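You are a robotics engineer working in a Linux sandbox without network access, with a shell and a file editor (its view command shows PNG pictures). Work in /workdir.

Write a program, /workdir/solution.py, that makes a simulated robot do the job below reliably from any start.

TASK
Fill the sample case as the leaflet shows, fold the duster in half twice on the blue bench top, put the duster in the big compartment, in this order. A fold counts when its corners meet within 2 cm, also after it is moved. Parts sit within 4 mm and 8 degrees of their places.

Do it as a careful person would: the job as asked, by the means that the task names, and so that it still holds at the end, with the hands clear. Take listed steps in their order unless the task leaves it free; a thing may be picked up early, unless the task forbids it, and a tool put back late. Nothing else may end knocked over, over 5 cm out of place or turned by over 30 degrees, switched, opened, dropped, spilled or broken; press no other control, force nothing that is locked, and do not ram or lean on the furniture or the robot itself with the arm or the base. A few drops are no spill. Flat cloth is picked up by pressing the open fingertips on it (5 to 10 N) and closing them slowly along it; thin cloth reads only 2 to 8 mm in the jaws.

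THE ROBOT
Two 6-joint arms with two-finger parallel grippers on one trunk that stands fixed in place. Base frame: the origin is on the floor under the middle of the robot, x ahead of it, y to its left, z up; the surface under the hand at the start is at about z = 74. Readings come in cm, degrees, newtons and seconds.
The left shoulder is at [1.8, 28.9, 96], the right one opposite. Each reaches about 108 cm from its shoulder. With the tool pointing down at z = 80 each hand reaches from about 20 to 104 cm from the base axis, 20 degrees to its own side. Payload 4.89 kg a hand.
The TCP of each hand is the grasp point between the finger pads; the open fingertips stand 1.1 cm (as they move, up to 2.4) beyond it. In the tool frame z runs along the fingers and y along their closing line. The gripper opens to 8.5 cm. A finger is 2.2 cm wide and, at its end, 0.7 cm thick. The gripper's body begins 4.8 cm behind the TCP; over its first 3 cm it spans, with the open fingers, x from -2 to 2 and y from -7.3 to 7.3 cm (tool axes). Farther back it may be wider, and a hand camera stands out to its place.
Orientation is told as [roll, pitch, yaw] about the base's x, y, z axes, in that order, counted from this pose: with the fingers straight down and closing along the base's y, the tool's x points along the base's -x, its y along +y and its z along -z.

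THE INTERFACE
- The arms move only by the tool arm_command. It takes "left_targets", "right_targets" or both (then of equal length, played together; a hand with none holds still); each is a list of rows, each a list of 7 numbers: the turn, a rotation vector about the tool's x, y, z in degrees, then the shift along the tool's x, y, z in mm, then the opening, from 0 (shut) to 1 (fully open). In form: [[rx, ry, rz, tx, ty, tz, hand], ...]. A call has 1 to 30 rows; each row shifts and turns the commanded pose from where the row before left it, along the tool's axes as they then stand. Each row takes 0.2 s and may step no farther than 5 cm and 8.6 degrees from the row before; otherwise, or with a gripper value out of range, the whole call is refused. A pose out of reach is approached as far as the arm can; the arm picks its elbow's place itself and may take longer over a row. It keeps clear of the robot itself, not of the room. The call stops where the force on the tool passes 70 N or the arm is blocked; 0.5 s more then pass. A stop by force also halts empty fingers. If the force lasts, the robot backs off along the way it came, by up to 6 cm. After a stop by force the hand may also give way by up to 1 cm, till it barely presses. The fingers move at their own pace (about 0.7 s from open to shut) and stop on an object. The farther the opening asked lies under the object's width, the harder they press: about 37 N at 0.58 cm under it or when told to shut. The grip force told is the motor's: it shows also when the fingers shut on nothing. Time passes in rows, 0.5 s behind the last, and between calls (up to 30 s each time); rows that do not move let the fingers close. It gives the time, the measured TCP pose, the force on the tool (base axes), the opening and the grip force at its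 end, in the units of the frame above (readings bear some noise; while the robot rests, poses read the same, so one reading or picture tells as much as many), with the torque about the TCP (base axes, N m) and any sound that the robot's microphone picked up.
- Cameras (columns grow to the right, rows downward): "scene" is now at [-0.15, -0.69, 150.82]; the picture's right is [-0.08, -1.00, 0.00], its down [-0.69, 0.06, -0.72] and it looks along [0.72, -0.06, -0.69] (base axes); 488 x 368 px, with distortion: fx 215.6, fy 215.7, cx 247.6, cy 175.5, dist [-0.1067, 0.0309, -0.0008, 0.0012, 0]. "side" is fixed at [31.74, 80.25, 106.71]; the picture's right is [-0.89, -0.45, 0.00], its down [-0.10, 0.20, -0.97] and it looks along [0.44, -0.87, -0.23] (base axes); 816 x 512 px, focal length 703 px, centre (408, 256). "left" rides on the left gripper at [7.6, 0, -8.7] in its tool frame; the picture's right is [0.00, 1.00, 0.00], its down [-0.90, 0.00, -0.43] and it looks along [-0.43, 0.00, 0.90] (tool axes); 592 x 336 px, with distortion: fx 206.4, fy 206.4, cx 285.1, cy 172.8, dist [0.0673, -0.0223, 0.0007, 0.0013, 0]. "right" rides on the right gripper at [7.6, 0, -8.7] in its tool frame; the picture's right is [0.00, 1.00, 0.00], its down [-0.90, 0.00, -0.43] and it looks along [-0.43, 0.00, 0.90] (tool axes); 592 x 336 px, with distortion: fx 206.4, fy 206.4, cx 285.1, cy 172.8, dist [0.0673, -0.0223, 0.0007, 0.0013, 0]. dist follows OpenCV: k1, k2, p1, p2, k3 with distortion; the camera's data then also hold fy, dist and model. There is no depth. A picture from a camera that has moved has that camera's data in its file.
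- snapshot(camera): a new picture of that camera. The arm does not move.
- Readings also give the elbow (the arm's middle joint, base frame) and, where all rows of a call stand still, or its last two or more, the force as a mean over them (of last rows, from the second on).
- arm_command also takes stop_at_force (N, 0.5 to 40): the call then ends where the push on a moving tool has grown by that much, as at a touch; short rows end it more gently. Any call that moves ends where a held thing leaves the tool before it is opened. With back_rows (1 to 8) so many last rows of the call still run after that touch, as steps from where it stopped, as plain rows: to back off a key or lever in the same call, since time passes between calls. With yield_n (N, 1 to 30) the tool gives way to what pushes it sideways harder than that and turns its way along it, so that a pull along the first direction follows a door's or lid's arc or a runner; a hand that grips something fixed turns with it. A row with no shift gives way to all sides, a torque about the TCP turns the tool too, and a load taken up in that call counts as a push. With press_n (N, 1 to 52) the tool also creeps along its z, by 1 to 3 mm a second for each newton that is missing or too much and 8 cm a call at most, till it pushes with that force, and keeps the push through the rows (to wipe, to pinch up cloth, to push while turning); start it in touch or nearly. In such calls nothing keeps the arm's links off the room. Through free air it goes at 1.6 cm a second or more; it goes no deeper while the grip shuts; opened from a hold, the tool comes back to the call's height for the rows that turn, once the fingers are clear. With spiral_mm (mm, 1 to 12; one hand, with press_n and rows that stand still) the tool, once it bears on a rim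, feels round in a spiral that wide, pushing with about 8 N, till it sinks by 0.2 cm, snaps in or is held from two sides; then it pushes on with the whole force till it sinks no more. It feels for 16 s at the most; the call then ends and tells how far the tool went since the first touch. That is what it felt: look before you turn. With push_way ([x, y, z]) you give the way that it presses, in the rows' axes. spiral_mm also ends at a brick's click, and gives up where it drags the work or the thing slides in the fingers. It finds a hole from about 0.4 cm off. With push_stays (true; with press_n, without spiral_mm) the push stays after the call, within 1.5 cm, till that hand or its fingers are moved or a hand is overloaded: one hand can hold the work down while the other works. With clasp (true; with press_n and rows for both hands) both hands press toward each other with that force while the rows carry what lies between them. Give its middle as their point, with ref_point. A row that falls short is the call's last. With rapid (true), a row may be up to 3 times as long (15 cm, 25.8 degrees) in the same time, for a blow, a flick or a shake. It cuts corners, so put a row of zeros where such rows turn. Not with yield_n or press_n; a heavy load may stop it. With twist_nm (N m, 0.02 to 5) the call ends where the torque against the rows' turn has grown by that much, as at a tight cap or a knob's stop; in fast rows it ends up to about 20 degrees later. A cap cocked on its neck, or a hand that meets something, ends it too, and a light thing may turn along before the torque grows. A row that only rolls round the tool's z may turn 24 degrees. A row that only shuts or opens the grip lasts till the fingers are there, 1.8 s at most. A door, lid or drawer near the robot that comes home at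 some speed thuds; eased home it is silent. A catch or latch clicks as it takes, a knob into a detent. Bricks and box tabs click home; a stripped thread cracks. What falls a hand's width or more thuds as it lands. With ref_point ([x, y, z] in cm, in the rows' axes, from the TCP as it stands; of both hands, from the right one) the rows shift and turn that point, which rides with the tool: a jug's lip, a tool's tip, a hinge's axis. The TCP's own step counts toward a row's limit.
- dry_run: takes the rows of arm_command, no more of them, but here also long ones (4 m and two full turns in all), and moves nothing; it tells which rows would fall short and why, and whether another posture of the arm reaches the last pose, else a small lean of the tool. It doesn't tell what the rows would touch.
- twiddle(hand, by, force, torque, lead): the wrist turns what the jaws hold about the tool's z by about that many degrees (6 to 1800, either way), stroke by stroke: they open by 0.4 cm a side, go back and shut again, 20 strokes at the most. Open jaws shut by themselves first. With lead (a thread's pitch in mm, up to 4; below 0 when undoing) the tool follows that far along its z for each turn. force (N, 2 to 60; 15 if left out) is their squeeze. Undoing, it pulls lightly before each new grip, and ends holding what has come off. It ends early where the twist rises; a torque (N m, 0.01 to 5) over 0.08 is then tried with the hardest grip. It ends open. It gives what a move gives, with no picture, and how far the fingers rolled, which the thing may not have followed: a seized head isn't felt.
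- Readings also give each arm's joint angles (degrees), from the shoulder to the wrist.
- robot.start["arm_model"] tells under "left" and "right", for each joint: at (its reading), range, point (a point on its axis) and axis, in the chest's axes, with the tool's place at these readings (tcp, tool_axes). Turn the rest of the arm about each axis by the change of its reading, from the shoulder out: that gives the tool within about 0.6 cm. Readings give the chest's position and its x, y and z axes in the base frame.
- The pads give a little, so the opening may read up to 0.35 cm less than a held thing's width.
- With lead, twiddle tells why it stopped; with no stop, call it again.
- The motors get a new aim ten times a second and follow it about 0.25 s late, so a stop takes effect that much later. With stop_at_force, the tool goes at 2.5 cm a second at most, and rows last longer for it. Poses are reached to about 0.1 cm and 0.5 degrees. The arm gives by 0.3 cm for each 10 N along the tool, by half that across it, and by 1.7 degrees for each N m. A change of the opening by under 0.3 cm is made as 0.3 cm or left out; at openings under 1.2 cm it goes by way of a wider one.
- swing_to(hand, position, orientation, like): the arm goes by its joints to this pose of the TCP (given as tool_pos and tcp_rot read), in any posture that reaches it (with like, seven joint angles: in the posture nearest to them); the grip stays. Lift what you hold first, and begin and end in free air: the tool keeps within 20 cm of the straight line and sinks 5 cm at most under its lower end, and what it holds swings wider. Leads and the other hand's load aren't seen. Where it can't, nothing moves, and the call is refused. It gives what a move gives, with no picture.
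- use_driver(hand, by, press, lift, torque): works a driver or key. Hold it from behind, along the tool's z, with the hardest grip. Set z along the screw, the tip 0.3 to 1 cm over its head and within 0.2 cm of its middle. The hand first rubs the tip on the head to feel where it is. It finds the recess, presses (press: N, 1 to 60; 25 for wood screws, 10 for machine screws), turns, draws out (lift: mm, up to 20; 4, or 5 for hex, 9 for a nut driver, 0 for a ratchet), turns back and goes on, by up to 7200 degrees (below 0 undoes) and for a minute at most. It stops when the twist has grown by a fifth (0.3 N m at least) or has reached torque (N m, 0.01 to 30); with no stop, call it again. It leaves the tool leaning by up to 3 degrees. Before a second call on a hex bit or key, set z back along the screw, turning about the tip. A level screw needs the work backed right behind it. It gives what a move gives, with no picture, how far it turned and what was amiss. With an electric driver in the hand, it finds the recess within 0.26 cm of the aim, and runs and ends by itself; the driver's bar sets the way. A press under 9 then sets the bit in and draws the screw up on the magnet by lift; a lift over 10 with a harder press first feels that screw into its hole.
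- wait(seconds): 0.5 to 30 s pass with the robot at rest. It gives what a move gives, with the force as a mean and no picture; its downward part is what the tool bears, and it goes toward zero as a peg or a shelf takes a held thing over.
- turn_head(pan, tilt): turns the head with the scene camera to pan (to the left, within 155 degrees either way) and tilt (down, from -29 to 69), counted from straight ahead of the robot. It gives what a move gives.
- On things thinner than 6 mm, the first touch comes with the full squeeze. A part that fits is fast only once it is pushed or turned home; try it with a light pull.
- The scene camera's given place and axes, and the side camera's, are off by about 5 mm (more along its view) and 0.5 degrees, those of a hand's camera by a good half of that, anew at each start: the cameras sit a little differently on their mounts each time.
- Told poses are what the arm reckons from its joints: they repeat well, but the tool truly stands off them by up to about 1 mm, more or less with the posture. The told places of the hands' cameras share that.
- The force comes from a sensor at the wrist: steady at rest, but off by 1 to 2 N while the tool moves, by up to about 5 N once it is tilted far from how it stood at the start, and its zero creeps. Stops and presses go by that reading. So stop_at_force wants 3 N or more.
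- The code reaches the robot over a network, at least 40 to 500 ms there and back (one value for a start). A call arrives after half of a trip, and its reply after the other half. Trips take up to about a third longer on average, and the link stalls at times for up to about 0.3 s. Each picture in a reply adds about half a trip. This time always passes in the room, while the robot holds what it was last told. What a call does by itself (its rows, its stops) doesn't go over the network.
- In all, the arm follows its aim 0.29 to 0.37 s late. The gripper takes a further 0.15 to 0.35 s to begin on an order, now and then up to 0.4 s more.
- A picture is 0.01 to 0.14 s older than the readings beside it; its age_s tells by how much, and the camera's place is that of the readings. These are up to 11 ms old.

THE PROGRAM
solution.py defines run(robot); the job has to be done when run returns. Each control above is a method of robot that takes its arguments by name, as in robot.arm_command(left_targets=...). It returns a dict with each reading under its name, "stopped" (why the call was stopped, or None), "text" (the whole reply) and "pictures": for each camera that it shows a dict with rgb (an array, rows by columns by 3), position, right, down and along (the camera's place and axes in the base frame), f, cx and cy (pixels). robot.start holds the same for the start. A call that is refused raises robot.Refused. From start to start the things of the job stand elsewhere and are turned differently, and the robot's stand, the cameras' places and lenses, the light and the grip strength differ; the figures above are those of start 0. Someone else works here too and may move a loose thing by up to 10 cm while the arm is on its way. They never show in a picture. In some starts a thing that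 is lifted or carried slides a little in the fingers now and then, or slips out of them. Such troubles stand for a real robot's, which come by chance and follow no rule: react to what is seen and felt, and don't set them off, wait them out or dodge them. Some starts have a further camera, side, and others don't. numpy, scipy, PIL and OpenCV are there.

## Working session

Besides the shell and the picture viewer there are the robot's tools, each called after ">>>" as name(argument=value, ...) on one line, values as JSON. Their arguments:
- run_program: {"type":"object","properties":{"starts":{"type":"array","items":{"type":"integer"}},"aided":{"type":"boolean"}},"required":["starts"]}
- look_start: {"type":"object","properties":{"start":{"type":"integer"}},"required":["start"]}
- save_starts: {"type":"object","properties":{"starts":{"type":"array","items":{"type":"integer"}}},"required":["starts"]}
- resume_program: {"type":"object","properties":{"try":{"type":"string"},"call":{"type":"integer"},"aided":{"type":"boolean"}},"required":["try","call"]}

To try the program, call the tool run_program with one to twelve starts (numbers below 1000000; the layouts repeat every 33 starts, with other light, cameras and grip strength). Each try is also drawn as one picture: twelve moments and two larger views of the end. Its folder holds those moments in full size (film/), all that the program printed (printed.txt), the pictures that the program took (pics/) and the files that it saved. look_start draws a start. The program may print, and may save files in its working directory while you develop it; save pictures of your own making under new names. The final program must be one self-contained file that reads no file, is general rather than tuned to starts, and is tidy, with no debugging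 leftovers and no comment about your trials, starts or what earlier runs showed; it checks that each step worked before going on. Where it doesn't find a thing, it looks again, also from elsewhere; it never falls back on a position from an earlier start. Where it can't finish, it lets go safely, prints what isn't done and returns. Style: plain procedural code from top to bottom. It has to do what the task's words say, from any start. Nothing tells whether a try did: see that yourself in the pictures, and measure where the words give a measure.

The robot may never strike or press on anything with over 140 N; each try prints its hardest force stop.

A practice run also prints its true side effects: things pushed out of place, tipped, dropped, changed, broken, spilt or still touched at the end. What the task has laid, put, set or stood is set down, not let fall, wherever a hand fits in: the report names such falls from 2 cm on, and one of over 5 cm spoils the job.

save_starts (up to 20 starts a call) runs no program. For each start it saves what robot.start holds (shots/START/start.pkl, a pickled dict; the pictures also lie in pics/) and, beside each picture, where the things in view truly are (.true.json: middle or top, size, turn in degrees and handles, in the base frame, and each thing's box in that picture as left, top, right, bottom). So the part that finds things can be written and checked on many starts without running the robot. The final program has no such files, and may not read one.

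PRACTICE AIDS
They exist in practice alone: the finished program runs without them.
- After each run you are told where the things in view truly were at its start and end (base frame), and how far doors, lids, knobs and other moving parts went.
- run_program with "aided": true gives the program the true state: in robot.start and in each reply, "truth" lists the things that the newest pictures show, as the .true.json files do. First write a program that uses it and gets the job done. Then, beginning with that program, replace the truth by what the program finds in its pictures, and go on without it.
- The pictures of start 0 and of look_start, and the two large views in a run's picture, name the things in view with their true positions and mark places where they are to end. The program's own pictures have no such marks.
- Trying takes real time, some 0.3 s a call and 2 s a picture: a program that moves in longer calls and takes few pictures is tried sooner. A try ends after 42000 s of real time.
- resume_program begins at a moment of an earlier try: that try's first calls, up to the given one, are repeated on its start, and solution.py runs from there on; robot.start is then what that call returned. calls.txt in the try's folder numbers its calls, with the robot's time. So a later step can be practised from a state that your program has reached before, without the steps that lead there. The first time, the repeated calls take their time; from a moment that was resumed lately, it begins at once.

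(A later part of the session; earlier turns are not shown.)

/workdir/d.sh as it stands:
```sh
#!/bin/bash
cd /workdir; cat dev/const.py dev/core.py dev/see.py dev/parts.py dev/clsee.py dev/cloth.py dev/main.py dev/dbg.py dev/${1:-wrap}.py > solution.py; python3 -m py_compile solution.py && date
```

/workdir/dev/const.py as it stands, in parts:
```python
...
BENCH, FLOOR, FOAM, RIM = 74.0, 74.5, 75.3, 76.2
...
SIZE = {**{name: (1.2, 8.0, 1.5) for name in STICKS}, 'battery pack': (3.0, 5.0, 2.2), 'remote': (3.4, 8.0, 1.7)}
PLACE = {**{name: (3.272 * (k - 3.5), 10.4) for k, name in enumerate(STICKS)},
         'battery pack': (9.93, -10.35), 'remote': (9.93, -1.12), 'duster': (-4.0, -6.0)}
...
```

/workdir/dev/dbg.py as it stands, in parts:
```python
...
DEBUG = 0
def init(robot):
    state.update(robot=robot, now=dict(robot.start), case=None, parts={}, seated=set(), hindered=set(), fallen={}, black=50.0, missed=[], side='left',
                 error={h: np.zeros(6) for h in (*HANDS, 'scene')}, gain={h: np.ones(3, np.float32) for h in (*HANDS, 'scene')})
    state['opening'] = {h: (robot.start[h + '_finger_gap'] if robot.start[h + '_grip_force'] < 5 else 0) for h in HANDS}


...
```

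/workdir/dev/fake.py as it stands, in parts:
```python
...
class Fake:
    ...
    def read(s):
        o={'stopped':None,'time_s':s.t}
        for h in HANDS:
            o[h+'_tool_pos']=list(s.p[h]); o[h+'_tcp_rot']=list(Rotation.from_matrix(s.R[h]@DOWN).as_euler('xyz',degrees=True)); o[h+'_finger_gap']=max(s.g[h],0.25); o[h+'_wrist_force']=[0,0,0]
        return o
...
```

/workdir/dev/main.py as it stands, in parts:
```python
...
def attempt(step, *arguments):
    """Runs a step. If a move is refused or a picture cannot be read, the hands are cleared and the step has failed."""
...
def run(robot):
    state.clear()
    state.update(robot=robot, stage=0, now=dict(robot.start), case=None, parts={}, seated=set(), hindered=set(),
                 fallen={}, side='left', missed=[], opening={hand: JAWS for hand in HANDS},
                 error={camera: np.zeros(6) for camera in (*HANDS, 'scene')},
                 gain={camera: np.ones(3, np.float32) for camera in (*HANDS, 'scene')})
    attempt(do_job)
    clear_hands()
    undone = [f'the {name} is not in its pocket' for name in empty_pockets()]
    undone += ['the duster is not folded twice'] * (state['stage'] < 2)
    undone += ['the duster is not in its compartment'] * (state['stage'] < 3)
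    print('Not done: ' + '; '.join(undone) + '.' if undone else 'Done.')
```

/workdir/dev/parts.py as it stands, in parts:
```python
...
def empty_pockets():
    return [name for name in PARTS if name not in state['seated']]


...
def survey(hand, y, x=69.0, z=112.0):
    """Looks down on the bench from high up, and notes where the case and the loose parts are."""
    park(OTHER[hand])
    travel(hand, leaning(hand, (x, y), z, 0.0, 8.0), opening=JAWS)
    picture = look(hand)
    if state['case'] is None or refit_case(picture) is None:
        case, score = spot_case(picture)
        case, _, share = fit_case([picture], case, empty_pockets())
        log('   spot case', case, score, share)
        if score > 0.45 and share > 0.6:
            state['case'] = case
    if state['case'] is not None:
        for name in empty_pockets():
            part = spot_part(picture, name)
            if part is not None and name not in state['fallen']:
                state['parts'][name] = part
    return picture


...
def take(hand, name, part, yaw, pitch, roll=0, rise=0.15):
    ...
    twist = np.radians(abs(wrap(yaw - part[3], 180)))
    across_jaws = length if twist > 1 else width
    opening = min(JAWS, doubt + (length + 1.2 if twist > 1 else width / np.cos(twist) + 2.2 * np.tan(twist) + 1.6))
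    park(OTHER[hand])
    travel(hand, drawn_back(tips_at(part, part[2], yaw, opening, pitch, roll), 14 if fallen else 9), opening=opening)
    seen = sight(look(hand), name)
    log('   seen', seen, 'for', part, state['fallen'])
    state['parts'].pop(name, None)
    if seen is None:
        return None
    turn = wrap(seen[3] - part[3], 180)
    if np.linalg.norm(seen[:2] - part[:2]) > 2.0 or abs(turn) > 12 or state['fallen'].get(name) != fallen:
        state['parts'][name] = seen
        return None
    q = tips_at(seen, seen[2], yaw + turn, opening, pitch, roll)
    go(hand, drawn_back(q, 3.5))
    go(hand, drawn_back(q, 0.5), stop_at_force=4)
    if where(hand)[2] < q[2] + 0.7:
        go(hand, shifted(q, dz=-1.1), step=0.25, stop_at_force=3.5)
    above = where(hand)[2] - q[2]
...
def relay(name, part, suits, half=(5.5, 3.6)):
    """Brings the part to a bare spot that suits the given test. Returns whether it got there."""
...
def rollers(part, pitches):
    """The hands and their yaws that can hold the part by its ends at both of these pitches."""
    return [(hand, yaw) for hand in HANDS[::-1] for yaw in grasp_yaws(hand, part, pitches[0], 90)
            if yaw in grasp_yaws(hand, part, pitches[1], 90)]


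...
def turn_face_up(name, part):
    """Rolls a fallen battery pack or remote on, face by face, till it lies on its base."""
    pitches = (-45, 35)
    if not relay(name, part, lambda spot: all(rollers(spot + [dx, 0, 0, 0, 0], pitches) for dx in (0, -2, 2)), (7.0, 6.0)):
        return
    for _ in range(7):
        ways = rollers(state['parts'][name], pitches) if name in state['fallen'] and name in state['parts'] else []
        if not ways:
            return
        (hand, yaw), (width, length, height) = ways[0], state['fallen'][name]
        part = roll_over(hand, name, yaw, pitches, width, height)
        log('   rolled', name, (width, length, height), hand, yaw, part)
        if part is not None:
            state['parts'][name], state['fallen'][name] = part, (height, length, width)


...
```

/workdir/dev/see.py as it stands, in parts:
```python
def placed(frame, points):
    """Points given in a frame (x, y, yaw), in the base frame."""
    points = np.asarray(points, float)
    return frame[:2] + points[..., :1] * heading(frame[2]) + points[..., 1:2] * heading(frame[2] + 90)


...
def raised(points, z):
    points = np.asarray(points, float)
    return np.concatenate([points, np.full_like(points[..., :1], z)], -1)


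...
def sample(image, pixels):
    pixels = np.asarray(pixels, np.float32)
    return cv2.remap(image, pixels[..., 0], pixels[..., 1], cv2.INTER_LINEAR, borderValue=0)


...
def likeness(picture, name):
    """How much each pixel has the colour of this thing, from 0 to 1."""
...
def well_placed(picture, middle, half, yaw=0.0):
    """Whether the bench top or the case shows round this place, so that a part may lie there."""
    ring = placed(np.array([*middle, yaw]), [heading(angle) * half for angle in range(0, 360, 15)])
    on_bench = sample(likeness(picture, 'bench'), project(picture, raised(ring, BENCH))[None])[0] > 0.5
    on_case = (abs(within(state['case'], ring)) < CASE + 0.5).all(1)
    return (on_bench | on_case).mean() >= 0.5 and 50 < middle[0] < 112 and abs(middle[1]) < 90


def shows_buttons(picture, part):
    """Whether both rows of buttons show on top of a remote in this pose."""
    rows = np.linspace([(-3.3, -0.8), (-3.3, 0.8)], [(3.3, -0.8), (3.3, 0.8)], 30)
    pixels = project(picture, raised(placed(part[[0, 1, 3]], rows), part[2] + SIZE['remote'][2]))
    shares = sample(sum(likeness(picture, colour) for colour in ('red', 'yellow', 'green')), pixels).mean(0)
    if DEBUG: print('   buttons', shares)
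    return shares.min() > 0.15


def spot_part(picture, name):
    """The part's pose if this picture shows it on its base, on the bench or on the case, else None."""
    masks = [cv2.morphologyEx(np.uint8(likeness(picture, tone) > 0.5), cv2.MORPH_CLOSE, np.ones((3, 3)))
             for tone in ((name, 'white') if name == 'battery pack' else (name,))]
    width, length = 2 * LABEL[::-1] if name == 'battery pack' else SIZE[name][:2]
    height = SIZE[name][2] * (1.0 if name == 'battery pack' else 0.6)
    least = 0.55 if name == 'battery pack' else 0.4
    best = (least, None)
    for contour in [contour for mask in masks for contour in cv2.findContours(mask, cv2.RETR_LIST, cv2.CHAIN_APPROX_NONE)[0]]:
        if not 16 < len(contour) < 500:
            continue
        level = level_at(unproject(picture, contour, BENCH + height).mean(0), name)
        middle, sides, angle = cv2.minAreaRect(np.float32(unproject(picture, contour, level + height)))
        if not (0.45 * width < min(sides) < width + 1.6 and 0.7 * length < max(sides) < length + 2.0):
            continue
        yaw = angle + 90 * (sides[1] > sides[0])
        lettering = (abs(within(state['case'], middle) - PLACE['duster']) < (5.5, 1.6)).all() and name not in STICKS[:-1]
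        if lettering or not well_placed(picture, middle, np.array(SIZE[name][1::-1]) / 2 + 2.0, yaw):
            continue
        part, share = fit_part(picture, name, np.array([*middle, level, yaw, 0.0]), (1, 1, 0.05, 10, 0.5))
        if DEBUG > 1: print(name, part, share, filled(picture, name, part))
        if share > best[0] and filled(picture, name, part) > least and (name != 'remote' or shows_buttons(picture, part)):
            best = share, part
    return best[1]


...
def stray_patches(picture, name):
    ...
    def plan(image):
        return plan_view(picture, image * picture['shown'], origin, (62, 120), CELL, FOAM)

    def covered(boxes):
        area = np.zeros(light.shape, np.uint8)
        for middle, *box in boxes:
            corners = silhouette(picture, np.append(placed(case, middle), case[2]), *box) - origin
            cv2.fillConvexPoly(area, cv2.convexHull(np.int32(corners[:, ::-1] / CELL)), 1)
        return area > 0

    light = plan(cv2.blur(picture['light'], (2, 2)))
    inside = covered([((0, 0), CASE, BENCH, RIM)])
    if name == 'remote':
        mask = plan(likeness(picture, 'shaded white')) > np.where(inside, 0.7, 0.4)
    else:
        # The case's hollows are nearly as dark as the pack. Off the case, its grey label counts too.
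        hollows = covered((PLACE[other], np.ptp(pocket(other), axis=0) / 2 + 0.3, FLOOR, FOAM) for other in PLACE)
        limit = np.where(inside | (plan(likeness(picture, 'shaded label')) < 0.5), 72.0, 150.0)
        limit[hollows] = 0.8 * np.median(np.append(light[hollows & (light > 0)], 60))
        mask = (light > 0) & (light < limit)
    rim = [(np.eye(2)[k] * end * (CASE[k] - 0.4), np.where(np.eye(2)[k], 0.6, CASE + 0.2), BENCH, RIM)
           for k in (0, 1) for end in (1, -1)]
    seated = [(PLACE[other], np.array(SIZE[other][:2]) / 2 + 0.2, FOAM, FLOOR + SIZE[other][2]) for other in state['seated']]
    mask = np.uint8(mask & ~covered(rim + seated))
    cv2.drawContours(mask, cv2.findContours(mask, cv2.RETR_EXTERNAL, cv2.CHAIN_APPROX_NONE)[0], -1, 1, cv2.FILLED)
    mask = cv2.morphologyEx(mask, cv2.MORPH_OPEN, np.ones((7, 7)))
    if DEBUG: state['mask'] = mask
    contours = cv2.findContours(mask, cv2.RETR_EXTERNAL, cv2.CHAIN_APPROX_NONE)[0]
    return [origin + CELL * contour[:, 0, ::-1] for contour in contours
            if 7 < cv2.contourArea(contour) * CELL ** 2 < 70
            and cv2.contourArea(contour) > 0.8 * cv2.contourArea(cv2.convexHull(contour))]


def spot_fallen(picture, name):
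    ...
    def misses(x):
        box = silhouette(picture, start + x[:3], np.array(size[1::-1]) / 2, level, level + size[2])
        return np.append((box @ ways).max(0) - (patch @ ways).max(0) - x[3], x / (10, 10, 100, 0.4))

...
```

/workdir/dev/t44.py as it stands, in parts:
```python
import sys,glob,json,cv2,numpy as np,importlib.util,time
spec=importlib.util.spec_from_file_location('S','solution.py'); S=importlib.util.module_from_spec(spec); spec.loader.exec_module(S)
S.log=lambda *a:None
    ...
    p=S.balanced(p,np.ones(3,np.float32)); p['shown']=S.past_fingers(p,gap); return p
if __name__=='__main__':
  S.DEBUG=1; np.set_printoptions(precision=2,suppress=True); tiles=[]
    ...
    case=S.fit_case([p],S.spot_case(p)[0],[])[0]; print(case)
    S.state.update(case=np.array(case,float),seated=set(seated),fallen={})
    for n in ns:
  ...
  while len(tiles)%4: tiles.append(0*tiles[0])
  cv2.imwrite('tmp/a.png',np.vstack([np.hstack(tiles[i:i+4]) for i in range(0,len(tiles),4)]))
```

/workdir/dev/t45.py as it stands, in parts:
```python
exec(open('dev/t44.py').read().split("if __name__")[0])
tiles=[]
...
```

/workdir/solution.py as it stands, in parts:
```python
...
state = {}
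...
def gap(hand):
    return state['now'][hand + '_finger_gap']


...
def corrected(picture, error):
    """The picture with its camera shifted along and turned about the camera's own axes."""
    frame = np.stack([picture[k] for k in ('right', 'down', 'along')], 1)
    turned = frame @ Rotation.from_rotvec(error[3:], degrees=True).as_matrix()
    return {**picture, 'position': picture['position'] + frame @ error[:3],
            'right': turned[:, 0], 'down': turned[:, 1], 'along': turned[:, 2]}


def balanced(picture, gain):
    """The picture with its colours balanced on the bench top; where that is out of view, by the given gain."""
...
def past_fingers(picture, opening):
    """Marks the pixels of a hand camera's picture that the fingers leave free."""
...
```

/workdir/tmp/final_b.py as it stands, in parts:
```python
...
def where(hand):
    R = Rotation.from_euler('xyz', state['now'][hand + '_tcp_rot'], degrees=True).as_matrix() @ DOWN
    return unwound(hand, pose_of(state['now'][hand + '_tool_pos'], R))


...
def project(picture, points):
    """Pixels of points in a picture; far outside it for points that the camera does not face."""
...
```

```bash
cd /workdir && for s in 7 8 9 10; do echo "=== $s"; grep -v -E '^   (case|entry|dipped|half|depth|in hand|touch)|calibrate' runs/026_start$s/log.txt | sed -e "s/'size[^]]*\], //; s/, 'foot.*//; s/np.float64//" | cut -c1-200 | awk '!(/TRUE/ && $0==p){print} /TRUE/{p=$0}' | head -90; done
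```

```text
=== 7
   spot case [80.03, -8.73, 106.81] 0.75 1.0
== SPOIL battery pack 1 None 46.1
   TRUE {'centre': [69.9, -46.4, 75.1], 'yaw': -44.0, 'tilt': 0
   relay ('right', (46.41229232456492), 0, 0) [70.0, 13.12, 74.0, 0.0, 0.0]
   seen [69.96, -46.37, 73.99, 46.39, -0.06] for [69.64, -46.03, 74.0, 46.41, 0.02] {}
   gap 3.0
   TRUE {'centre': [69.9, 13.1, 75.1], 'yaw': -90.0, 'tilt': 0
   seen [69.9, 13.09, 74.0, 179.63, -0.01] for [70.0, 13.12, 74.0, 0.0, 0.0] {}
   gap 5.0
== SPOILT 110.1
   TRUE {'centre': [70.0, 13.3, 75.5], 'yaw': 132.0, 'tilt': 90
battery pack [70.41, 13.95, 74.0, 0.93, 0.0] #47 117.5
   relay ('left', (0.9253646937486707), 0, 0) None
battery pack [70.41, 13.95, 74.0, 0.93, 0.0] #49 122.2
   relay ('left', (0.9253646937486707), 0, 0) None
battery pack [70.41, 13.95, 74.0, 0.93, 0.0] #51 126.2
   relay ('left', (0.9253646937486707), 0, 0) None
battery pack [70.41, 13.95, 74.0, 0.93, 0.0] #53 131.0
   relay ('left', (0.9253646937486707), 0, 0) None
battery pack [70.41, 13.95, 74.0, 0.93, 0.0] #55 134.8
   relay ('left', (0.9253646937486707), 0, 0) None
battery pack [70.41, 13.95, 74.0, 0.93, 0.0] #57 138.6
   relay ('left', (0.9253646937486707), 0, 0) None
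battery pack [70.41, 13.95, 74.0, 0.93, 0.0] #59 141.9
   relay ('left', (0.9253646937486707), 0, 0) None
battery pack [70.41, 13.95, 74.0, 0.93, 0.0] #61 145.7
   relay ('left', (0.9253646937486707), 0, 0) None
== RESULT battery pack False 149.7 401
== SPOIL remote 1 (-4, -6) 149.7
   TRUE {'centre': [81.8, -35.6, 74.8], 'yaw': -4.0, 'tilt': 0
   relay ('right', (266.0575842958676), 0, 0) None
   relay ('right', (266.0575842958676), 0, 0) None
remote [82.06, -35.53, 74.0, 86.06, 0.0] #69 162.5
   relay ('right', (266.0575842958676), 0, 0) None
remote [82.06, -35.53, 74.0, 86.06, 0.0] #71 166.8
   relay ('right', (266.0575842958676), 0, 0) None
remote [82.06, -35.53, 74.0, 86.06, 0.0] #73 170.8
   relay ('right', (266.0575842958676), 0, 0) None
remote [82.06, -35.53, 74.0, 86.06, 0.0] #75 175.1
   relay ('right', (266.0575842958676), 0, 0) None
remote [82.06, -35.53, 74.0, 86.06, 0.0] #77 179.2
   relay ('right', (266.0575842958676), 0, 0) None
remote [82.06, -35.53, 74.0, 86.06, 0.0] #79 183.2
   relay ('right', (266.0575842958676), 0, 0) None
remote [82.06, -35.53, 74.0, 86.06, 0.0] #81 187.3
   relay ('right', (266.0575842958676), 0, 0) None
remote [82.06, -35.53, 74.0, 86.06, 0.0] #83 191.1
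   relay ('right', (266.0575842958676), 0, 0) None
== RESULT remote False 195.3 526
=== 8
   spot case [78.86, -2.55, 7.69] 0.75 1.0
== SPOIL battery pack 1 None 36.8
   TRUE {'centre': [83.9, -50.3, 75.1], 'yaw': 43.0, 'tilt': 0
   relay ('right', (314.297938746759), 0, 0) None
   relay ('right', (313.82910433798907), 0, 0) None
battery pack [84.16, -50.11, 74.0, 133.85, -0.01] #21 44.5
   way ('right', 0) ((97.68066291953042), 9.0)
   seen [83.81, -50.2, 74.0, 134.04, 0.02] for [84.16, -50.11, 74.0, 133.85, -0.01] {}
   gap 3.01
   TRUE {'centre': [90.0, -9.9, 78.5], 'yaw': -172.0, 'tilt': 0
   outcome in
   TRUE {'centre': [90.5, -11.7, 75.6], 'yaw': -173.0, 'tilt': 0
   check 1.0 [-0.05, -0.07] -0.12
== RESULT battery pack True 75.5 212
== SPOIL remote 1 (-4, -6) 75.5
   TRUE {'centre': [92.5, -25.5, 74.8], 'yaw': 105.0, 'tilt': 0
   relay ('right', (335.74252909656116), 0, 0) [82.0, -54.59, 74.0, 150.0, 0.0]
   seen [92.19, -25.43, 74.0, 15.15, 0.0] for [77.18, -32.8, 74.0, 155.74, 0.0] {}
   relay ('right', (15.150987969634278), 0, 0) [84.0, -54.57, 74.0, 0.0, 0.0]
   seen [92.37, -25.48, 73.98, 15.15, -0.26] for [92.19, -25.43, 74.0, 15.15, 0.0] {}
   gap 3.39
   TRUE {'centre': [84.1, -54.7, 74.8], 'yaw': 90.0, 'tilt': 0
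   seen [84.12, -54.63, 73.98, 0.56, -0.01] for [84.0, -54.57, 74.0, 0.0, 0.0] {}
   gap 8.0
== SPOILT 131.5
   TRUE {'centre': [75.7, -6.2, 75.3], 'yaw': -93.0, 'tilt': 180
remote [75.56, -5.96, 74.5, -3.92, 0.0] #73 135.0
   relay ('right', (-3.9156192436482935), 0, 0) [82.0, -54.6, 74.0, 150.0, 0.0]
   seen [75.68, -6.29, 74.5, -4.35, 0.0] for [75.56, -5.96, 74.5, -3.92, 0.0] {'remote': (3.4, 8.0, 1.7)}
   gap 3.39
   TRUE {'centre': [82.0, -54.6, 74.8], 'yaw': -120.0, 'tilt': 180
   seen [82.02, -54.52, 74.0, 151.76, 0.0] for [82.0, -54.6, 74.0, 150.0, 0.0] {'remote': (3.4, 8.0, 1.7)}
   gap 8.03
   rolled remote (3.4, 8.0, 1.7) right 420.0 [82.02, -54.52, 74.0, 151.89, 0.0]
   TRUE {'centre': [81.9, -54.8, 75.7], 'yaw': -118.0, 'tilt': 90
   seen [81.85, -54.84, 74.0, 153.09, 0.0] for [82.02, -54.52, 74.0, 151.89, 0.0] {'remote': (1.7, 8.0, 3.4)}
   gap 8.03
   rolled remote (1.7, 8.0, 3.4) right 421.89 [81.85, -54.84, 74.0, 153.37, 0.0]
   TRUE {'centre': [81.9, -54.8, 74.8], 'yaw': 63.0, 'tilt': 0
   seen [81.91, -54.71, 73.99, 153.6, 0.01] for [81.85, -54.84, 74.0, 153.37, 0.0] {}
   rolled remote (3.4, 8.0, 1.7) right 423.37 None
remote [81.91, -54.71, 73.99, 153.6, 0.01] #112 209.8
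   way ('right', 15) ((97.51513673003265), 9.0)
   seen [81.72, -54.66, 73.99, 153.57, 0.28] for [81.91, -54.71, 73.99, 153.6, 0.01] {}
   gap 3.39
   TRUE {'centre': [88.8, -0.7, 78.3], 'yaw': -173.0, 'tilt': 0
   outcome in
   TRUE {'centre': [89.2, -2.6, 75.3], 'yaw': -173.0, 'tilt': 0
   check 0.75 [-0.07, 0.14] 0.21
== RESULT remote True 241.5 658
=== 9
   spot case [82.17, 0.43, 269.41] 0.71 0.97
== SPOIL battery pack 1 (0, 10) 34.6
   TRUE {'centre': [88.5, -19.8, 75.1], 'yaw': -175.0, 'tilt': 0
   relay ('right', (95.71126188000065), 0, 0) [82.0, -35.32, 74.0, 30.0, 0.0]
   seen [88.53, -19.74, 74.0, 94.96, 0.05] for [88.39, -19.88, 74.0, 95.71, 0.0] {}
   gap 3.0
   TRUE {'centre': [82.0, -35.2, 75.1], 'yaw': 120.0, 'tilt': 0
   seen [82.02, -35.27, 74.0, 30.26, 0.02] for [82.0, -35.32, 74.0, 30.0, 0.0] {}
   gap 4.99
== SPOILT 79.0
   TRUE {'centre': [91.9, -2.6, 76.4], 'yaw': -95.0, 'tilt': 180
battery pack [91.58, -3.42, 75.3, -4.83, 0.0] #44 82.3
   relay ('right', (175.17017070428818), -10, 0) [86.0, -39.35, 74.0, 0.0, 0.0]
   seen None for [91.58, -3.42, 75.3, -4.83, 0.0] {}
battery pack [90.72, -2.43, 75.3, 87.87, 0.0] #52 106.7
   relay ('right', (267.8738437881273), -15, 0) [86.0, -39.3, 74.0, 0.0, 0.0]
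   seen None for [90.72, -2.43, 75.3, 87.87, 0.0] {}
battery pack [90.78, -2.46, 75.3, 87.44, 0.0] #60 126.5
   relay ('right', (267.4413274648211), -15, 0) [86.0, -39.31, 74.0, 0.0, 0.0]
   seen None for [90.78, -2.46, 75.3, 87.44, 0.0] {}
battery pack [76.54, 28.59, 74.0, 142.89, -0.01] #66 139.8
   way ('left', 0) ((359.64431876656727), 9.0)
   seen None for [76.54, 28.59, 74.0, 142.89, -0.01] {}
battery pack [90.81, -2.41, 75.3, 88.21, 0.0] #74 160.6
   relay ('right', (268.21466334263533), -15, 0) [82.0, -35.32, 74.0, 30.0, 0.0]
   seen None for [90.81, -2.41, 75.3, 88.21, 0.0] {}
battery pack [91.86, -3.21, 75.3, -3.94, 0.0] #80 173.7
   relay ('right', (176.0624448140589), -10, 0) [82.0, -35.35, 74.0, 30.0, 0.0]
   seen None for [91.86, -3.21, 75.3, -3.94, 0.0] {}
battery pack [91.34, -3.16, 75.3, -5.99, 0.0] #86 191.3
   relay ('right', (174.01392967031833), -10, 0) [86.0, -39.33, 74.0, 0.0, 0.0]
   seen None for [91.34, -3.16, 75.3, -5.99, 0.0] {}
battery pack [90.71, -2.42, 75.3, 88.5, 0.0] #94 213.7
   relay ('right', (268.5039131364588), -15, 0) [86.0, -39.31, 74.0, 0.0, 0.0]
   seen None for [90.71, -2.42, 75.3, 88.5, 0.0] {}
== RESULT battery pack False 222.6 595
== SPOIL remote 1 None 222.6
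   TRUE {'centre': [96.4, -31.5, 74.8], 'yaw': 67.0, 'tilt': 0
   relay ('right', (-14.712048766243143), 0, 0) [86.0, -39.35, 74.0, 0.0, 0.0]
   seen None for [67.35, -32.52, 74.0, -14.71, 0.0] {}
   relay ('right', (344.6850435526022), 0, 0) [82.0, -35.34, 74.0, 30.0, 0.0]
   seen None for [67.34, -32.5, 74.0, 164.69, 0.0] {}
remote [67.34, -32.48, 74.0, 164.86, 0.0] #112 251.5
   relay ('right', (344.86182547648957), 0, 0) None
remote [67.34, -32.48, 74.0, 164.86, 0.0] #114 256.1
   relay ('right', (344.86182547648957), 0, 0) [86.0, -39.32, 74.0, 0.0, 0.0]
   seen None for [67.34, -32.48, 74.0, 164.86, 0.0] {}
remote [67.35, -32.54, 74.0, 164.91, 0.0] #120 267.4
   relay ('right', (344.90505694049887), 0, 0) [86.0, -39.32, 74.0, 0.0, 0.0]
   seen [67.03, -32.42, 74.0, 164.65, 0.0] for [67.35, -32.54, 74.0, 164.91, 0.0] {'remote': (1.7, 8.0, 3.4)}
   gap 0.0
remote [63.66, -37.47, 74.0, 163.92, 0.0] #133 288.9
   relay ('right', (343.9226437256698), 0, 0) [86.0, -39.33, 74.0, 0.0, 0.0]
   seen None for [63.66, -37.47, 74.0, 163.92, 0.0] {}
remote [63.6, -37.48, 74.0, 164.01, 0.0] #139 300.1
   relay ('right', (344.009564615429), 0, 0) [82.0, -35.33, 74.0, 30.0, 0.0]
   seen None for [63.6, -37.48, 74.0, 164.01, 0.0] {}
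remote [63.63, -37.48, 74.0, 163.88, 0.0] #145 310.9
   relay ('right', (343.8832638368143), 0, 0) [82.0, -35.34, 74.0, 30.0, 0.0]
   seen None for [63.63, -37.48, 74.0, 163.88, 0.0] {}
remote [63.66, -37.47, 74.0, 164.21, 0.0] #151 321.5
   relay ('right', (344.20917447015484), 0, 0) [86.0, -39.34, 74.0, 0.0, 0.0]
   seen None for [63.66, -37.47, 74.0, 164.21, 0.0] {}
remote [63.65, -37.46, 74.0, 163.98, 0.0] #157 331.6
   relay ('right', (343.9769107062879), 0, 0) [86.0, -39.35, 74.0, 0.0, 0.0]
   seen None for [63.65, -37.46, 74.0, 163.98, 0.0] {}
== RESULT remote False 339.5 916
== SPOIL green 1 None 339.5
   relay ('right', (269.12603746245924), 0, 0) [86.0, -39.33, 74.0, 0.0, 0.0]
   seen [61.9, -50.39, 73.99, 88.71, 0.08] for [62.15, -50.22, 74.0, 89.13, 0.01] {}
   gap 1.15
   seen [86.01, -39.37, 73.99, 0.52, -0.01] for [86.0, -39.33, 74.0, 0.0, 0.0] {}
   gap 7.73
== SPOILT 387.5
green [85.75, -39.28, 74.0, 180.08, 0.03] #189 391.1
   way ('right', 20) ((359.6768288943377), 9.0)
   seen [85.53, -39.33, 74.0, 180.22, -0.0] for [85.75, -39.28, 74.0, 180.08, 0.03] {}
   gap 1.49
   relay ('right', (0.1352654308366006), 0, 0) [82.0, -33.33, 74.0, 30.0, 0.0]
   seen [86.3, -39.33, 74.0, 0.27, -0.01] for [85.53, -39.33, 74.0, 0.14, 0.0] {}
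   gap 1.49
   seen [81.69, -33.38, 73.98, 30.0, 0.01] for [82.0, -33.33, 74.0, 30.0, 0.0] {}
   gap 7.73
   seen [81.56, -33.19, 73.99, 30.74, -0.08] for [81.69, -33.38, 74.0, 30.57, 0.0] {}
   gap 1.15
green [81.56, -33.22, 74.0, 30.7, 0.0] #233 461.6
   way ('right', 20) ((359.61908547547927), 9.0)
   seen [81.57, -33.2, 73.99, 30.64, -0.08] for [81.56, -33.22, 74.0, 30.7, 0.0] {}
   gap 1.15
   outcome in
=== 10
   spot case [85.93, -5.59, 272.82] 0.8 1.0
== SPOIL remote 2 None 40.8
   TRUE {'centre': [96.3, -30.4, 74.8], 'yaw': -8.0, 'tilt': 0
   relay ('right', (287.90069479766737), 0, 0) [72.0, -55.65, 74.0, 120.0, 0.0]
   seen [95.98, -30.47, 74.0, 81.24, -0.03] for [68.72, -42.91, 74.0, 107.9, 0.0] {}
   relay ('right', (261.23540898869646), -5, 0) [74.0, -55.63, 74.0, 30.0, 0.0]
   seen [96.37, -30.3, 73.99, 81.54, 0.06] for [95.98, -30.47, 74.0, 81.24, -0.03] {}
   gap 3.4
   TRUE {'centre': [74.1, -55.5, 74.8], 'yaw': 120.0, 'tilt': 0
   seen [74.12, -55.45, 73.97, 30.55, -0.0] for [74.0, -55.63, 74.0, 30.0, 0.0] {}
   gap 8.0
   TRUE {'centre': [73.9, -55.0, 75.7], 'yaw': -59.0, 'tilt': 90
   seen None for [74.12, -55.45, 74.0, 30.8, 0.0] {}
== SPOILT 107.1
remote [74.02, -54.96, 74.0, 30.95, 0.0] #53 112.2
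   relay ('right', (30.95117852402762), 0, 0) [72.0, 16.35, 74.0, 0.0, 0.0]
   seen [73.93, -55.03, 74.0, 30.77, 0.0] for [74.02, -54.96, 74.0, 30.95, 0.0] {'remote': (1.7, 8.0, 3.4)}
   gap 1.68
   TRUE {'centre': [72.0, 16.4, 75.7], 'yaw': 88.0, 'tilt': 90
   seen [71.91, 16.35, 74.0, 0.3, 0.0] for [72.0, 16.35, 74.0, 0.0, 0.0] {'remote': (1.7, 8.0, 3.4)}
   gap 8.0
   rolled remote (1.7, 8.0, 3.4) left 270.0 [71.91, 16.35, 74.0, 0.0, 0.0]
   TRUE {'centre': [71.9, 16.3, 74.8], 'yaw': -90.0, 'tilt': 180
   seen [71.85, 16.28, 74.0, 0.45, 0.0] for [71.91, 16.35, 74.0, 0.0, 0.0] {'remote': (3.4, 8.0, 1.7)}
   gap 8.0
   rolled remote (3.4, 8.0, 1.7) left 270.0 [71.85, 16.28, 74.0, 0.4, 0.0]
   TRUE {'centre': [71.8, 16.8, 75.7], 'yaw': 91.0, 'tilt': 90
   seen [71.82, 16.85, 74.0, -0.96, 0.0] for [71.85, 16.28, 74.0, 0.4, 0.0] {'remote': (1.7, 8.0, 3.4)}
   gap 8.04
   rolled remote (1.7, 8.0, 3.4) left 270.4 [71.82, 16.85, 74.0, -1.06, 0.0]
   TRUE {'centre': [72.0, 17.0, 74.8], 'yaw': 87.0, 'tilt': 0
   seen [71.91, 16.91, 73.99, 177.47, -0.0] for [71.82, 16.85, 74.0, -1.06, 0.0] {}
   rolled remote (3.4, 8.0, 1.7) left 268.94 None
remote [71.91, 16.91, 73.99, 177.47, -0.0] #104 217.6
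   way ('right', 0) ((362.8266484320427), 9.0)
   seen [71.95, 17.07, 73.98, 177.42, 0.21] for [71.91, 16.91, 73.99, 177.47, -0.0] {}
   gap 3.4
   TRUE {'centre': [87.2, -15.5, 78.2], 'yaw': 93.0, 'tilt': 0
   outcome in
   TRUE {'centre': [85.3, -15.7, 75.3], 'yaw': 93.0, 'tilt': 0
   check 1.0 [-0.11, 0.1] 0.41
== RESULT remote True 252.6 651
== SPOIL battery pack 1 (-4, -8) 252.6
   TRUE {'centre': [88.8, -55.8, 75.1], 'yaw': 116.0, 'tilt': 0
   relay ('right', (25.959359161319323), 0, 0) [74.0, -55.57, 74.0, 120.0, 0.0]
   seen [88.86, -55.79, 73.99, 25.74, -0.07] for [88.82, -55.51, 74.0, 25.96, 0.0] {}
   gap 3.0
   TRUE {'centre': [74.0, -55.5, 75.1], 'yaw': 30.0, 'tilt': 0
   seen [74.08, -55.51, 73.99, 119.65, -0.01] for [74.0, -55.57, 74.0, 120.0, 0.0] {}
   gap 5.0
== SPOILT 300.5
   TRUE {'centre': [78.2, 1.9, 75.6], 'yaw': -102.0, 'tilt': 180
battery pack [93.09, -0.13, 75.3, 4.88, 0.0] #164 336.2
   relay ('right', (4.875213124301328), 15, 0) [68.0, -27.58, 74.0, 90.0, 0.0]
   seen None for [93.09, -0.13, 75.3, 4.88, 0.0] {}
== RESULT battery pack False 388.0 994
```

```bash
cd /workdir && ls runs/026_start10/*.pkl | tr '\n' ' ' | sed 's#runs/026_start10/##g'; echo; ls runs/026_start9/*.pkl | sed 's#runs/026_start9/##g' | head -30| tr '\n' ' '; echo;  ls runs/026_start1/*.pkl | sed 's#runs/026_start1/##g' | head -30| tr '\n' ' '; ls runs/026_start10/pics | grep png | tr '\n' ' '
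```

```text
s003_right.pkl s006_left.pkl s008_left.pkl s010_left.pkl s013_right.pkl s015_right.pkl s017_right.pkl s019_right.pkl s021_right.pkl s023_right.pkl s025_right.pkl s027_right.pkl s040_right.pkl s051_right.pkl s053_right.pkl s055_right.pkl s057_right.pkl s071_left.pkl s082_left.pkl s093_left.pkl s104_left.pkl s107_right.pkl s115_right.pkl s124_right.pkl s126_right.pkl s128_right.pkl s141_right.pkl s151_right.pkl s153_right.pkl s155_right.pkl s157_right.pkl s159_right.pkl s161_right.pkl s164_left.pkl s167_right.pkl s169_right.pkl s171_right.pkl s173_right.pkl s175_right.pkl s177_right.pkl s179_right.pkl s181_right.pkl s184_left.pkl 
s003_right.pkl s006_left.pkl s008_left.pkl s010_left.pkl s013_right.pkl s015_right.pkl s017_right.pkl s019_right.pkl s021_right.pkl s034_right.pkl s044_right.pkl s046_right.pkl s048_right.pkl s050_right.pkl s052_right.pkl s054_right.pkl s056_right.pkl s058_right.pkl s060_right.pkl s062_right.pkl s064_right.pkl s066_right.pkl s069_left.pkl s072_right.pkl s074_right.pkl s076_right.pkl s078_right.pkl s080_right.pkl s082_right.pkl s084_right.pkl 
s003_right.pkl s006_left.pkl s008_left.pkl s010_left.pkl s013_right.pkl s015_right.pkl s017_right.pkl s019_right.pkl s021_right.pkl s034_right.pkl s044_right.pkl s046_right.pkl s048_right.pkl s050_right.pkl s053_left.pkl s056_right.pkl s058_right.pkl s060_right.pkl s062_right.pkl s064_right.pkl s066_right.pkl s068_right.pkl s071_left.pkl s074_right.pkl s076_right.pkl s078_right.pkl s080_right.pkl s082_right.pkl s084_right.pkl s086_right.pkl 000_left.png 000_right.png 000_scene.png 000_side.png 004_right.png 008_left.png 011_left.png 013_left.png 017_right.png 020_right.png 022_right.png 025_right.png 027_right.png 030_right.png 032_right.png 035_right.png 051_right.png 066_right.png 068_right.png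 071_right.png 073_right.png 091_left.png 104_left.png 117_left.png 130_left.png 134_right.png 143_right.png 152_right.png 155_right.png 157_right.png 172_right.png 183_right.png 185_right.png 187_right.png 189_right.png 192_right.png 194_right.png 198_left.png 201_right.png 203_right.png 206_right.png 208_right.png 210_right.png 212_right.png 214_right.png 217_right.png 220_left.png 
```

```bash
cd /workdir && cat > dev/t46.py <<'E'
import sys,glob,pickle,cv2,numpy as np,importlib.util,time
spec=importlib.util.spec_from_file_location('S','solution.py'); S=importlib.util.module_from_spec(spec); spec.loader.exec_module(S)
S.log=lambda *a:None
np.set_printoptions(precision=2,suppress=True)
def load(f):
    d=pickle.load(open(f,'rb')); cam=f[:-4].split('_')[-1]
    p=S.balanced(S.corrected(d['pic'],d['error'][cam]),np.ones(3,np.float32)); p['shown']=S.past_fingers(p,d['now'][cam+'_finger_gap'])
    S.state.update(case=d['case'],now=d['now']); return p
if __name__=='__main__':
    tiles=[]
    for a in sys.argv[1:]:
        run,ns=a.split(':')
        for n in ns.split(','):
            p=load(glob.glob(f'runs/{run}/s{int(n):03d}_*.pkl')[0])
            im=np.uint8(255*(np.clip(p['colours']/255,0,1)**0.6))[...,::-1].copy(); cv2.putText(im,a.split(':')[0][-3:]+' '+n,(5,20),0,0.6,(255,255,255),2); tiles.append(im)
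    while len(tiles)%3: tiles.append(0*tiles[0])
    cv2.imwrite('tmp/a.png',np.vstack([np.hstack(tiles[i:i+3]) for i in range(0,len(tiles),3)]))
E
python3 dev/t46.py 026_start10:151,153,159,164,167,169 026_start9:44,48,56 026_start1:44,46,48
```

```text
(no output)
```

View /workdir/tmp/a.png

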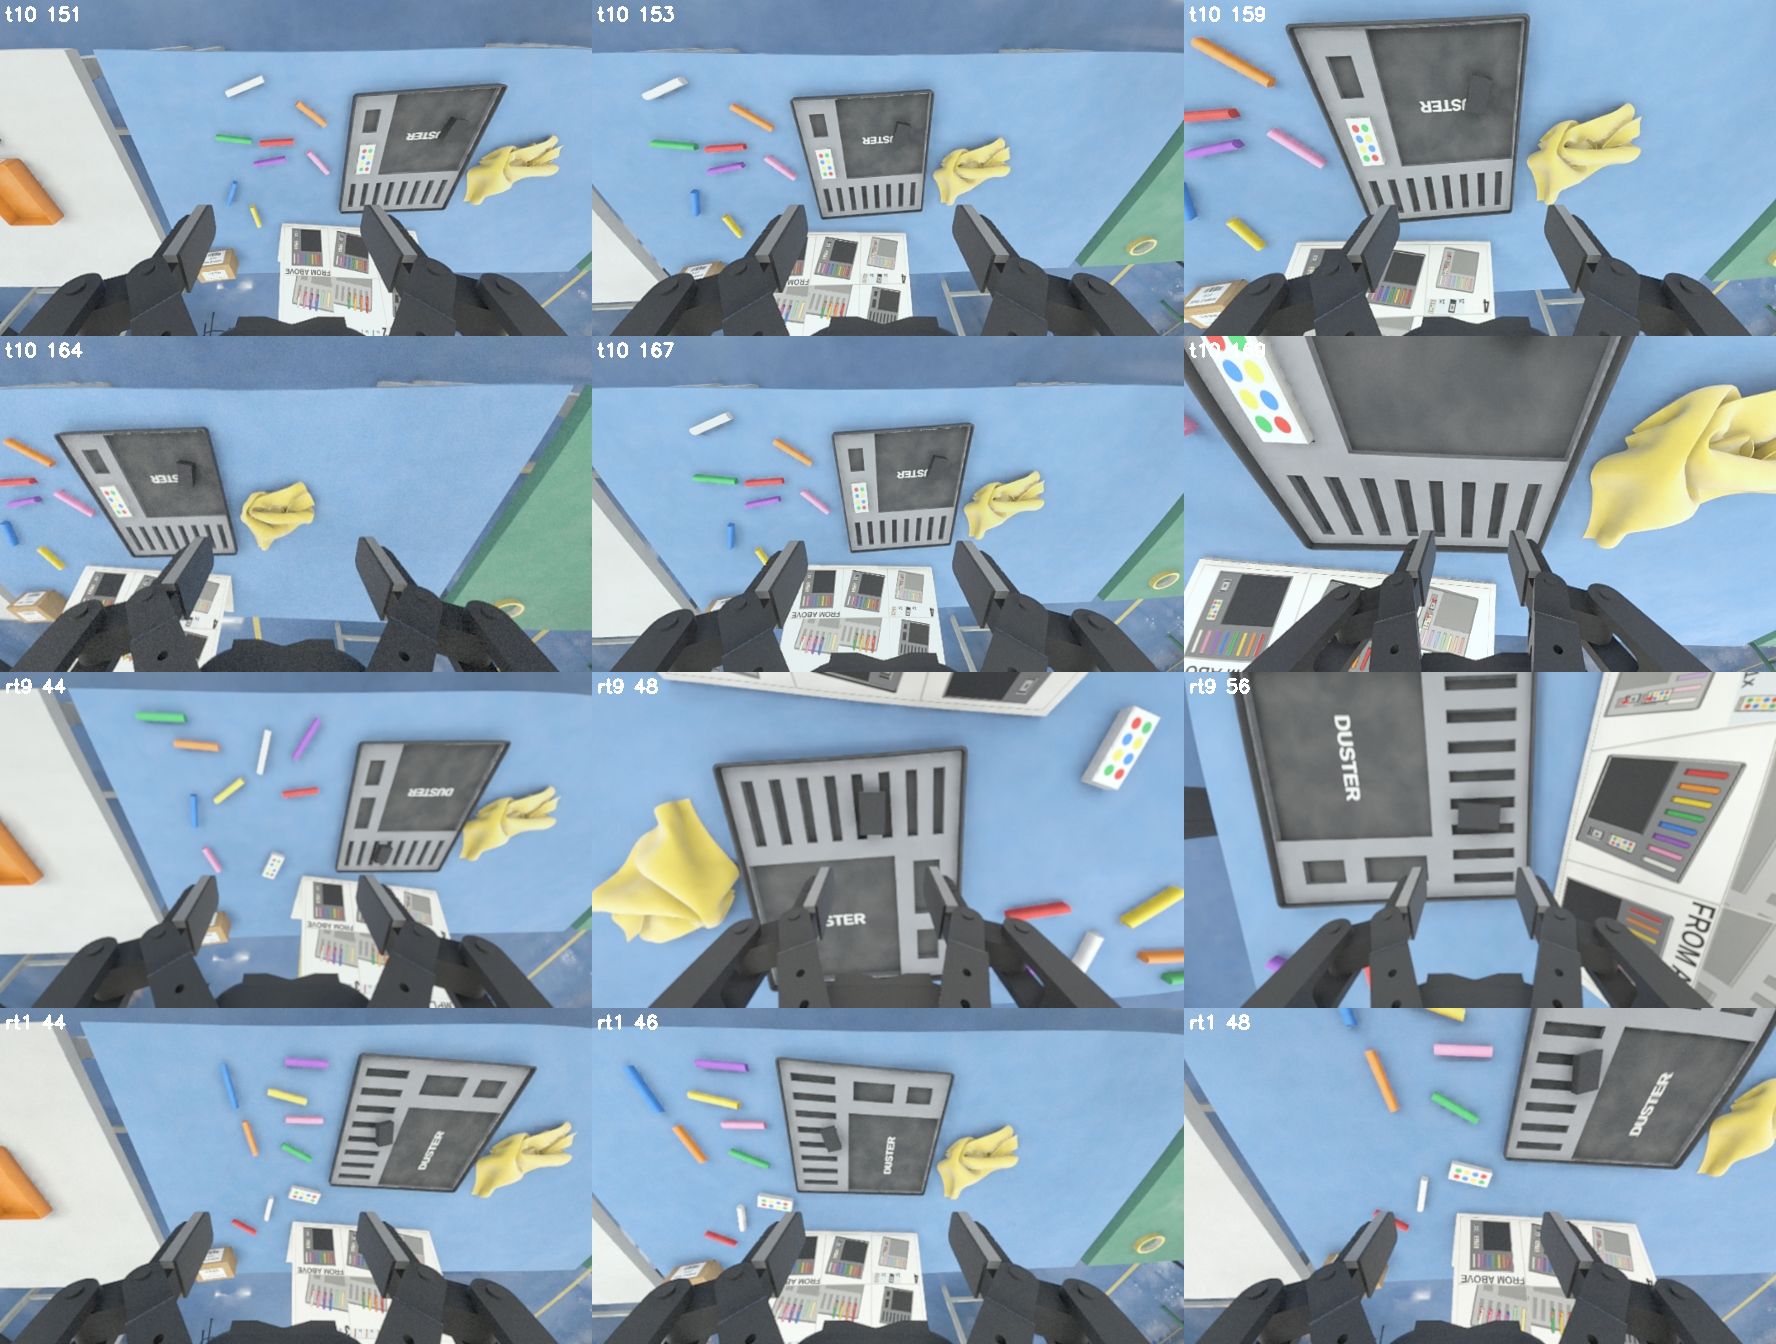

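```bash
cd /workdir && python3 - <<'E'
s=open('dev/see.py').read()
a=s.index('def shows_buttons'); b=s.index('def spot_part')
s=s[:a]+'''def shows_buttons(picture, part):
    """Whether both rows of buttons show on top of a remote in this pose, by their red, yellow and green."""
    rows = np.linspace([(-3.3, -0.8), (-3.3, 0.8)], [(3.3, -0.8), (3.3, 0.8)], 30)
    colours = sample(picture['colours'], project(picture, raised(placed(part[[0, 1, 3]], rows), part[2] + SIZE['remote'][2])))
    shares = (colours[..., :2].max(-1) > 1.15 * colours[..., 2]).mean(0)
    if DEBUG: state['b'] = shares
    return shares.min() > 0.15


'''+s[b:]
s=s.replace("FLOOR, FOAM) for other in PLACE)\n","FLOOR, FOAM)\n                          for other in PLACE if other not in state['seated'])\n")
s=s.replace('''        mask = plan(likeness(picture, 'shaded white')) > np.where(inside, 0.7, 0.4)
''','''        mask = plan(likeness(picture, 'shaded white')) > np.where(inside, 0.7, 0.4)
        mask &= ~covered([(PLACE['white'], np.array(SIZE['white'][:2]) / 2 + 0.2, FOAM, RIM)])
''')
s=s.replace('''    seated = [(PLACE[other], np.array(SIZE[other][:2]) / 2 + 0.2, FOAM, FLOOR + SIZE[other][2]) for other in state['seated']]
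    mask = np.uint8(mask & ~covered(rim + seated))
''','''    mask = np.uint8(mask & ~covered(rim))
''')
s=s.replace("x / (10, 10, 100, 0.4)","x / (10, 10, 100, 0.3)")
s=s.replace('''    """Whether the bench top or the case shows round this place, so that a part may lie there."""
''','''    """Whether a part may lie here: the bench top or the case shows round it, and close looks have not been in vain."""
    if sum(np.linalg.norm(xy - middle) < 2.5 for xy in state['in vain']) > 1:
        return False
''')
open('dev/see.py','w').write(s)
s=open('dev/parts.py').read()
s=s.replace('''    if seen is None:
        return None
    turn =''','''    if seen is None:
        state['in vain'].append(part[:2])
        return None
    turn =''')
s=s.replace('''    if not relay(name, part, lambda spot: all(rollers(spot + [dx, 0, 0, 0, 0], pitches) for dx in (0, -2, 2)), (7.0, 6.0)):
        return
''','''    relay(name, part, lambda spot: all(rollers(spot + [dx, 0, 0, 0, 0], pitches) for dx in (0, -2, 2)), (7.0, 5.0))
''')
open('dev/parts.py','w').write(s)
s=open('dev/main.py').read()
s=s.replace('''        for name in empty_pockets():
            for _ in range(8):
''','''        for name in empty_pockets():
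            state['in vain'] = []
            for _ in range(10):
''')
s=s.replace("    attempt(do_job)\n","    state['in vain'] = []\n    attempt(do_job)\n")
open('dev/main.py','w').write(s)
for f in ('dev/see.py','dev/parts.py','dev/main.py'):
    s=open(f).read().replace("state['in vain']","state['vain']")
    if 'main' in f: s=s.replace("    state['vain'] = []\n    attempt(do_job)","    attempt(do_job)").replace("fallen={}, ","fallen={}, vain=[], ")
    open(f,'w').write(s)
s=open('dev/dbg.py').read().replace("black=50.0","vain=[]"); open('dev/dbg.py','w').write(s)
s=open('dev/t44.py').read().replace("fallen={})","fallen={},vain=[])"); open('dev/t44.py','w').write(s)
E
./d.sh wrap5; cat > dev/t47.py <<'E'
exec(open('dev/t46.py').read().split("if __name__")[0])
import json
from multiprocessing import Pool
def one(f):
    d=pickle.load(open(f,'rb'))
    if d['case'] is None or f.endswith('scene.pkl') or 'error' not in d: return
    T=[t for t in d['now'].get('truth') or [] if t['name']=='remote']
    if not T or T[0].get('tilt',0)>5 or T[0]['centre'][2]>75: return
    S.state.update(seated=set(),vain=[],fallen={}); S.DEBUG=1
    p=load(f); S.state['b']=None
    a=S.spot_part(p,'remote'); b=S.state['b']
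    keep=S.shows_buttons; S.shows_buttons=lambda *a:True
    o=S.spot_part(p,'remote'); S.shows_buttons=keep
    ok=lambda x: None if x is None else bool(np.linalg.norm(x[:2]-T[0]['centre'][:2])<1.5)
    return f,ok(o),ok(a),b
if __name__=='__main__':
    fs=[f for f in sorted(glob.glob('runs/0[12]*/s0[0-3]*_*.pkl'))]
    fs=fs[::max(1,len(fs)//400)]
    R=[r for r in Pool(4).map(one,fs) if r]
    from collections import Counter
    print(len(fs),Counter((r[1],r[2]) for r in R))
    for r in R:
        if r[1] and not r[2]: print(r)
    print(np.percentile([r[3].min() for r in R if r[2]],[0,2,10,50]))
E
nproc; time python3 dev/t47.py; python3 dev/t44.py | grep -v '^    '
```

```text
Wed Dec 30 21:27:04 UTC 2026
2
523 Counter({(True, True): 202, (None, None): 159, (False, None): 16, (True, None): 11, (False, False): 3, (False, True): 1})
('runs/013_start18/s020_left.pkl', True, None, array([0.37, 0.07]))
('runs/017_start18/s020_left.pkl', True, None, array([0., 0.]))
('runs/018_start45/s006_left.pkl', True, None, array([0.13, 0.1 ]))
('runs/019_start66/s020_left.pkl', True, None, array([0.07, 0.  ]))
('runs/019_start86/s006_left.pkl', True, None, array([0.  , 0.23]))
('runs/019_start86/s020_left.pkl', True, None, array([0., 0.]))
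('runs/020_start105/s013_right.pkl', True, None, array([0.23, 0.  ]))
('runs/023_start207/s022_left.pkl', True, None, array([0., 0.]))
('runs/023_start207/s027_left.pkl', True, None, array([0.4, 0. ]))
('runs/023_start208/s022_left.pkl', True, None, array([0., 0.]))
('runs/026_start10/s010_left.pkl', True, None, array([0.33, 0.13]))
[0.17 0.17 0.3  0.5 ]
[81.99 22.69  2.43]
251 up [ 90.76 -20.2   74.   115.81  -0.01] fallen (None, None) 0.64s
254 up [ 90.83 -19.97  74.01 115.69  -0.06] fallen ((3.0, 5.0, 2.2), array([ 90.83, -19.82,  74.  , 114.79,   0.  ])) 0.41s
269 up [81.96 -5.43 74.   -0.12  0.12] fallen ((3.0, 5.0, 2.2), array([81.87, -5.39, 74.  ,  0.37,  0.  ])) 0.74s
279 up None fallen ((2.2, 5.0, 3.0), array([ 81.37, -10.14,  74.  ,  -5.5 ,   0.  ])) 0.50s
283 up None fallen ((2.2, 5.0, 3.0), array([ 81.56, -10.23,  74.  ,  -4.4 ,   0.  ])) 0.32s
286 up None fallen ((2.2, 5.0, 3.0), array([ 81.32, -10.27,  74.  ,  -4.57,   0.  ])) 0.62s
288 up None fallen (None, None) 0.48s
291 up None fallen ((3.0, 5.0, 2.2), array([ 81.66, -10.91,  74.  ,  -5.64,   0.  ])) 0.37s
295 up None fallen ((2.2, 5.0, 3.0), array([81.32, -9.92, 74.  , -6.09,  0.  ])) 0.42s
298 up None fallen (None, None) 0.19s
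324 up None fallen ((2.2, 5.0, 3.0), array([ 81.35, -10.12,  74.  ,  -5.41,   0.  ])) 0.29s
327 up None fallen ((2.2, 5.0, 3.0), array([ 81.55, -10.26,  74.  ,  -4.28,   0.  ])) 0.26s
330 up None fallen ((2.2, 5.0, 3.0), array([ 81.36, -10.25,  74.  ,  -4.75,   0.  ])) 0.37s
[ 86.75   3.75 262.79]
312 up None fallen (None, None) 0.18s
314 up [ 85.73 -26.66  74.02  74.86   0.2 ] fallen (None, None) 0.30s
324 up None fallen ((1.7, 8.0, 3.4), array([ 85.08, -20.07,  74.  ,  51.42,   0.  ])) 0.31s
326 up None fallen (None, None) 0.22s
328 up None fallen ((1.7, 8.0, 3.4), array([ 85.08, -20.11,  74.  ,  51.44,   0.  ])) 0.25s
330 up None fallen (None, None) 0.22s
real	0m54.303s
user	1m40.103s
sys	0m3.552s
```

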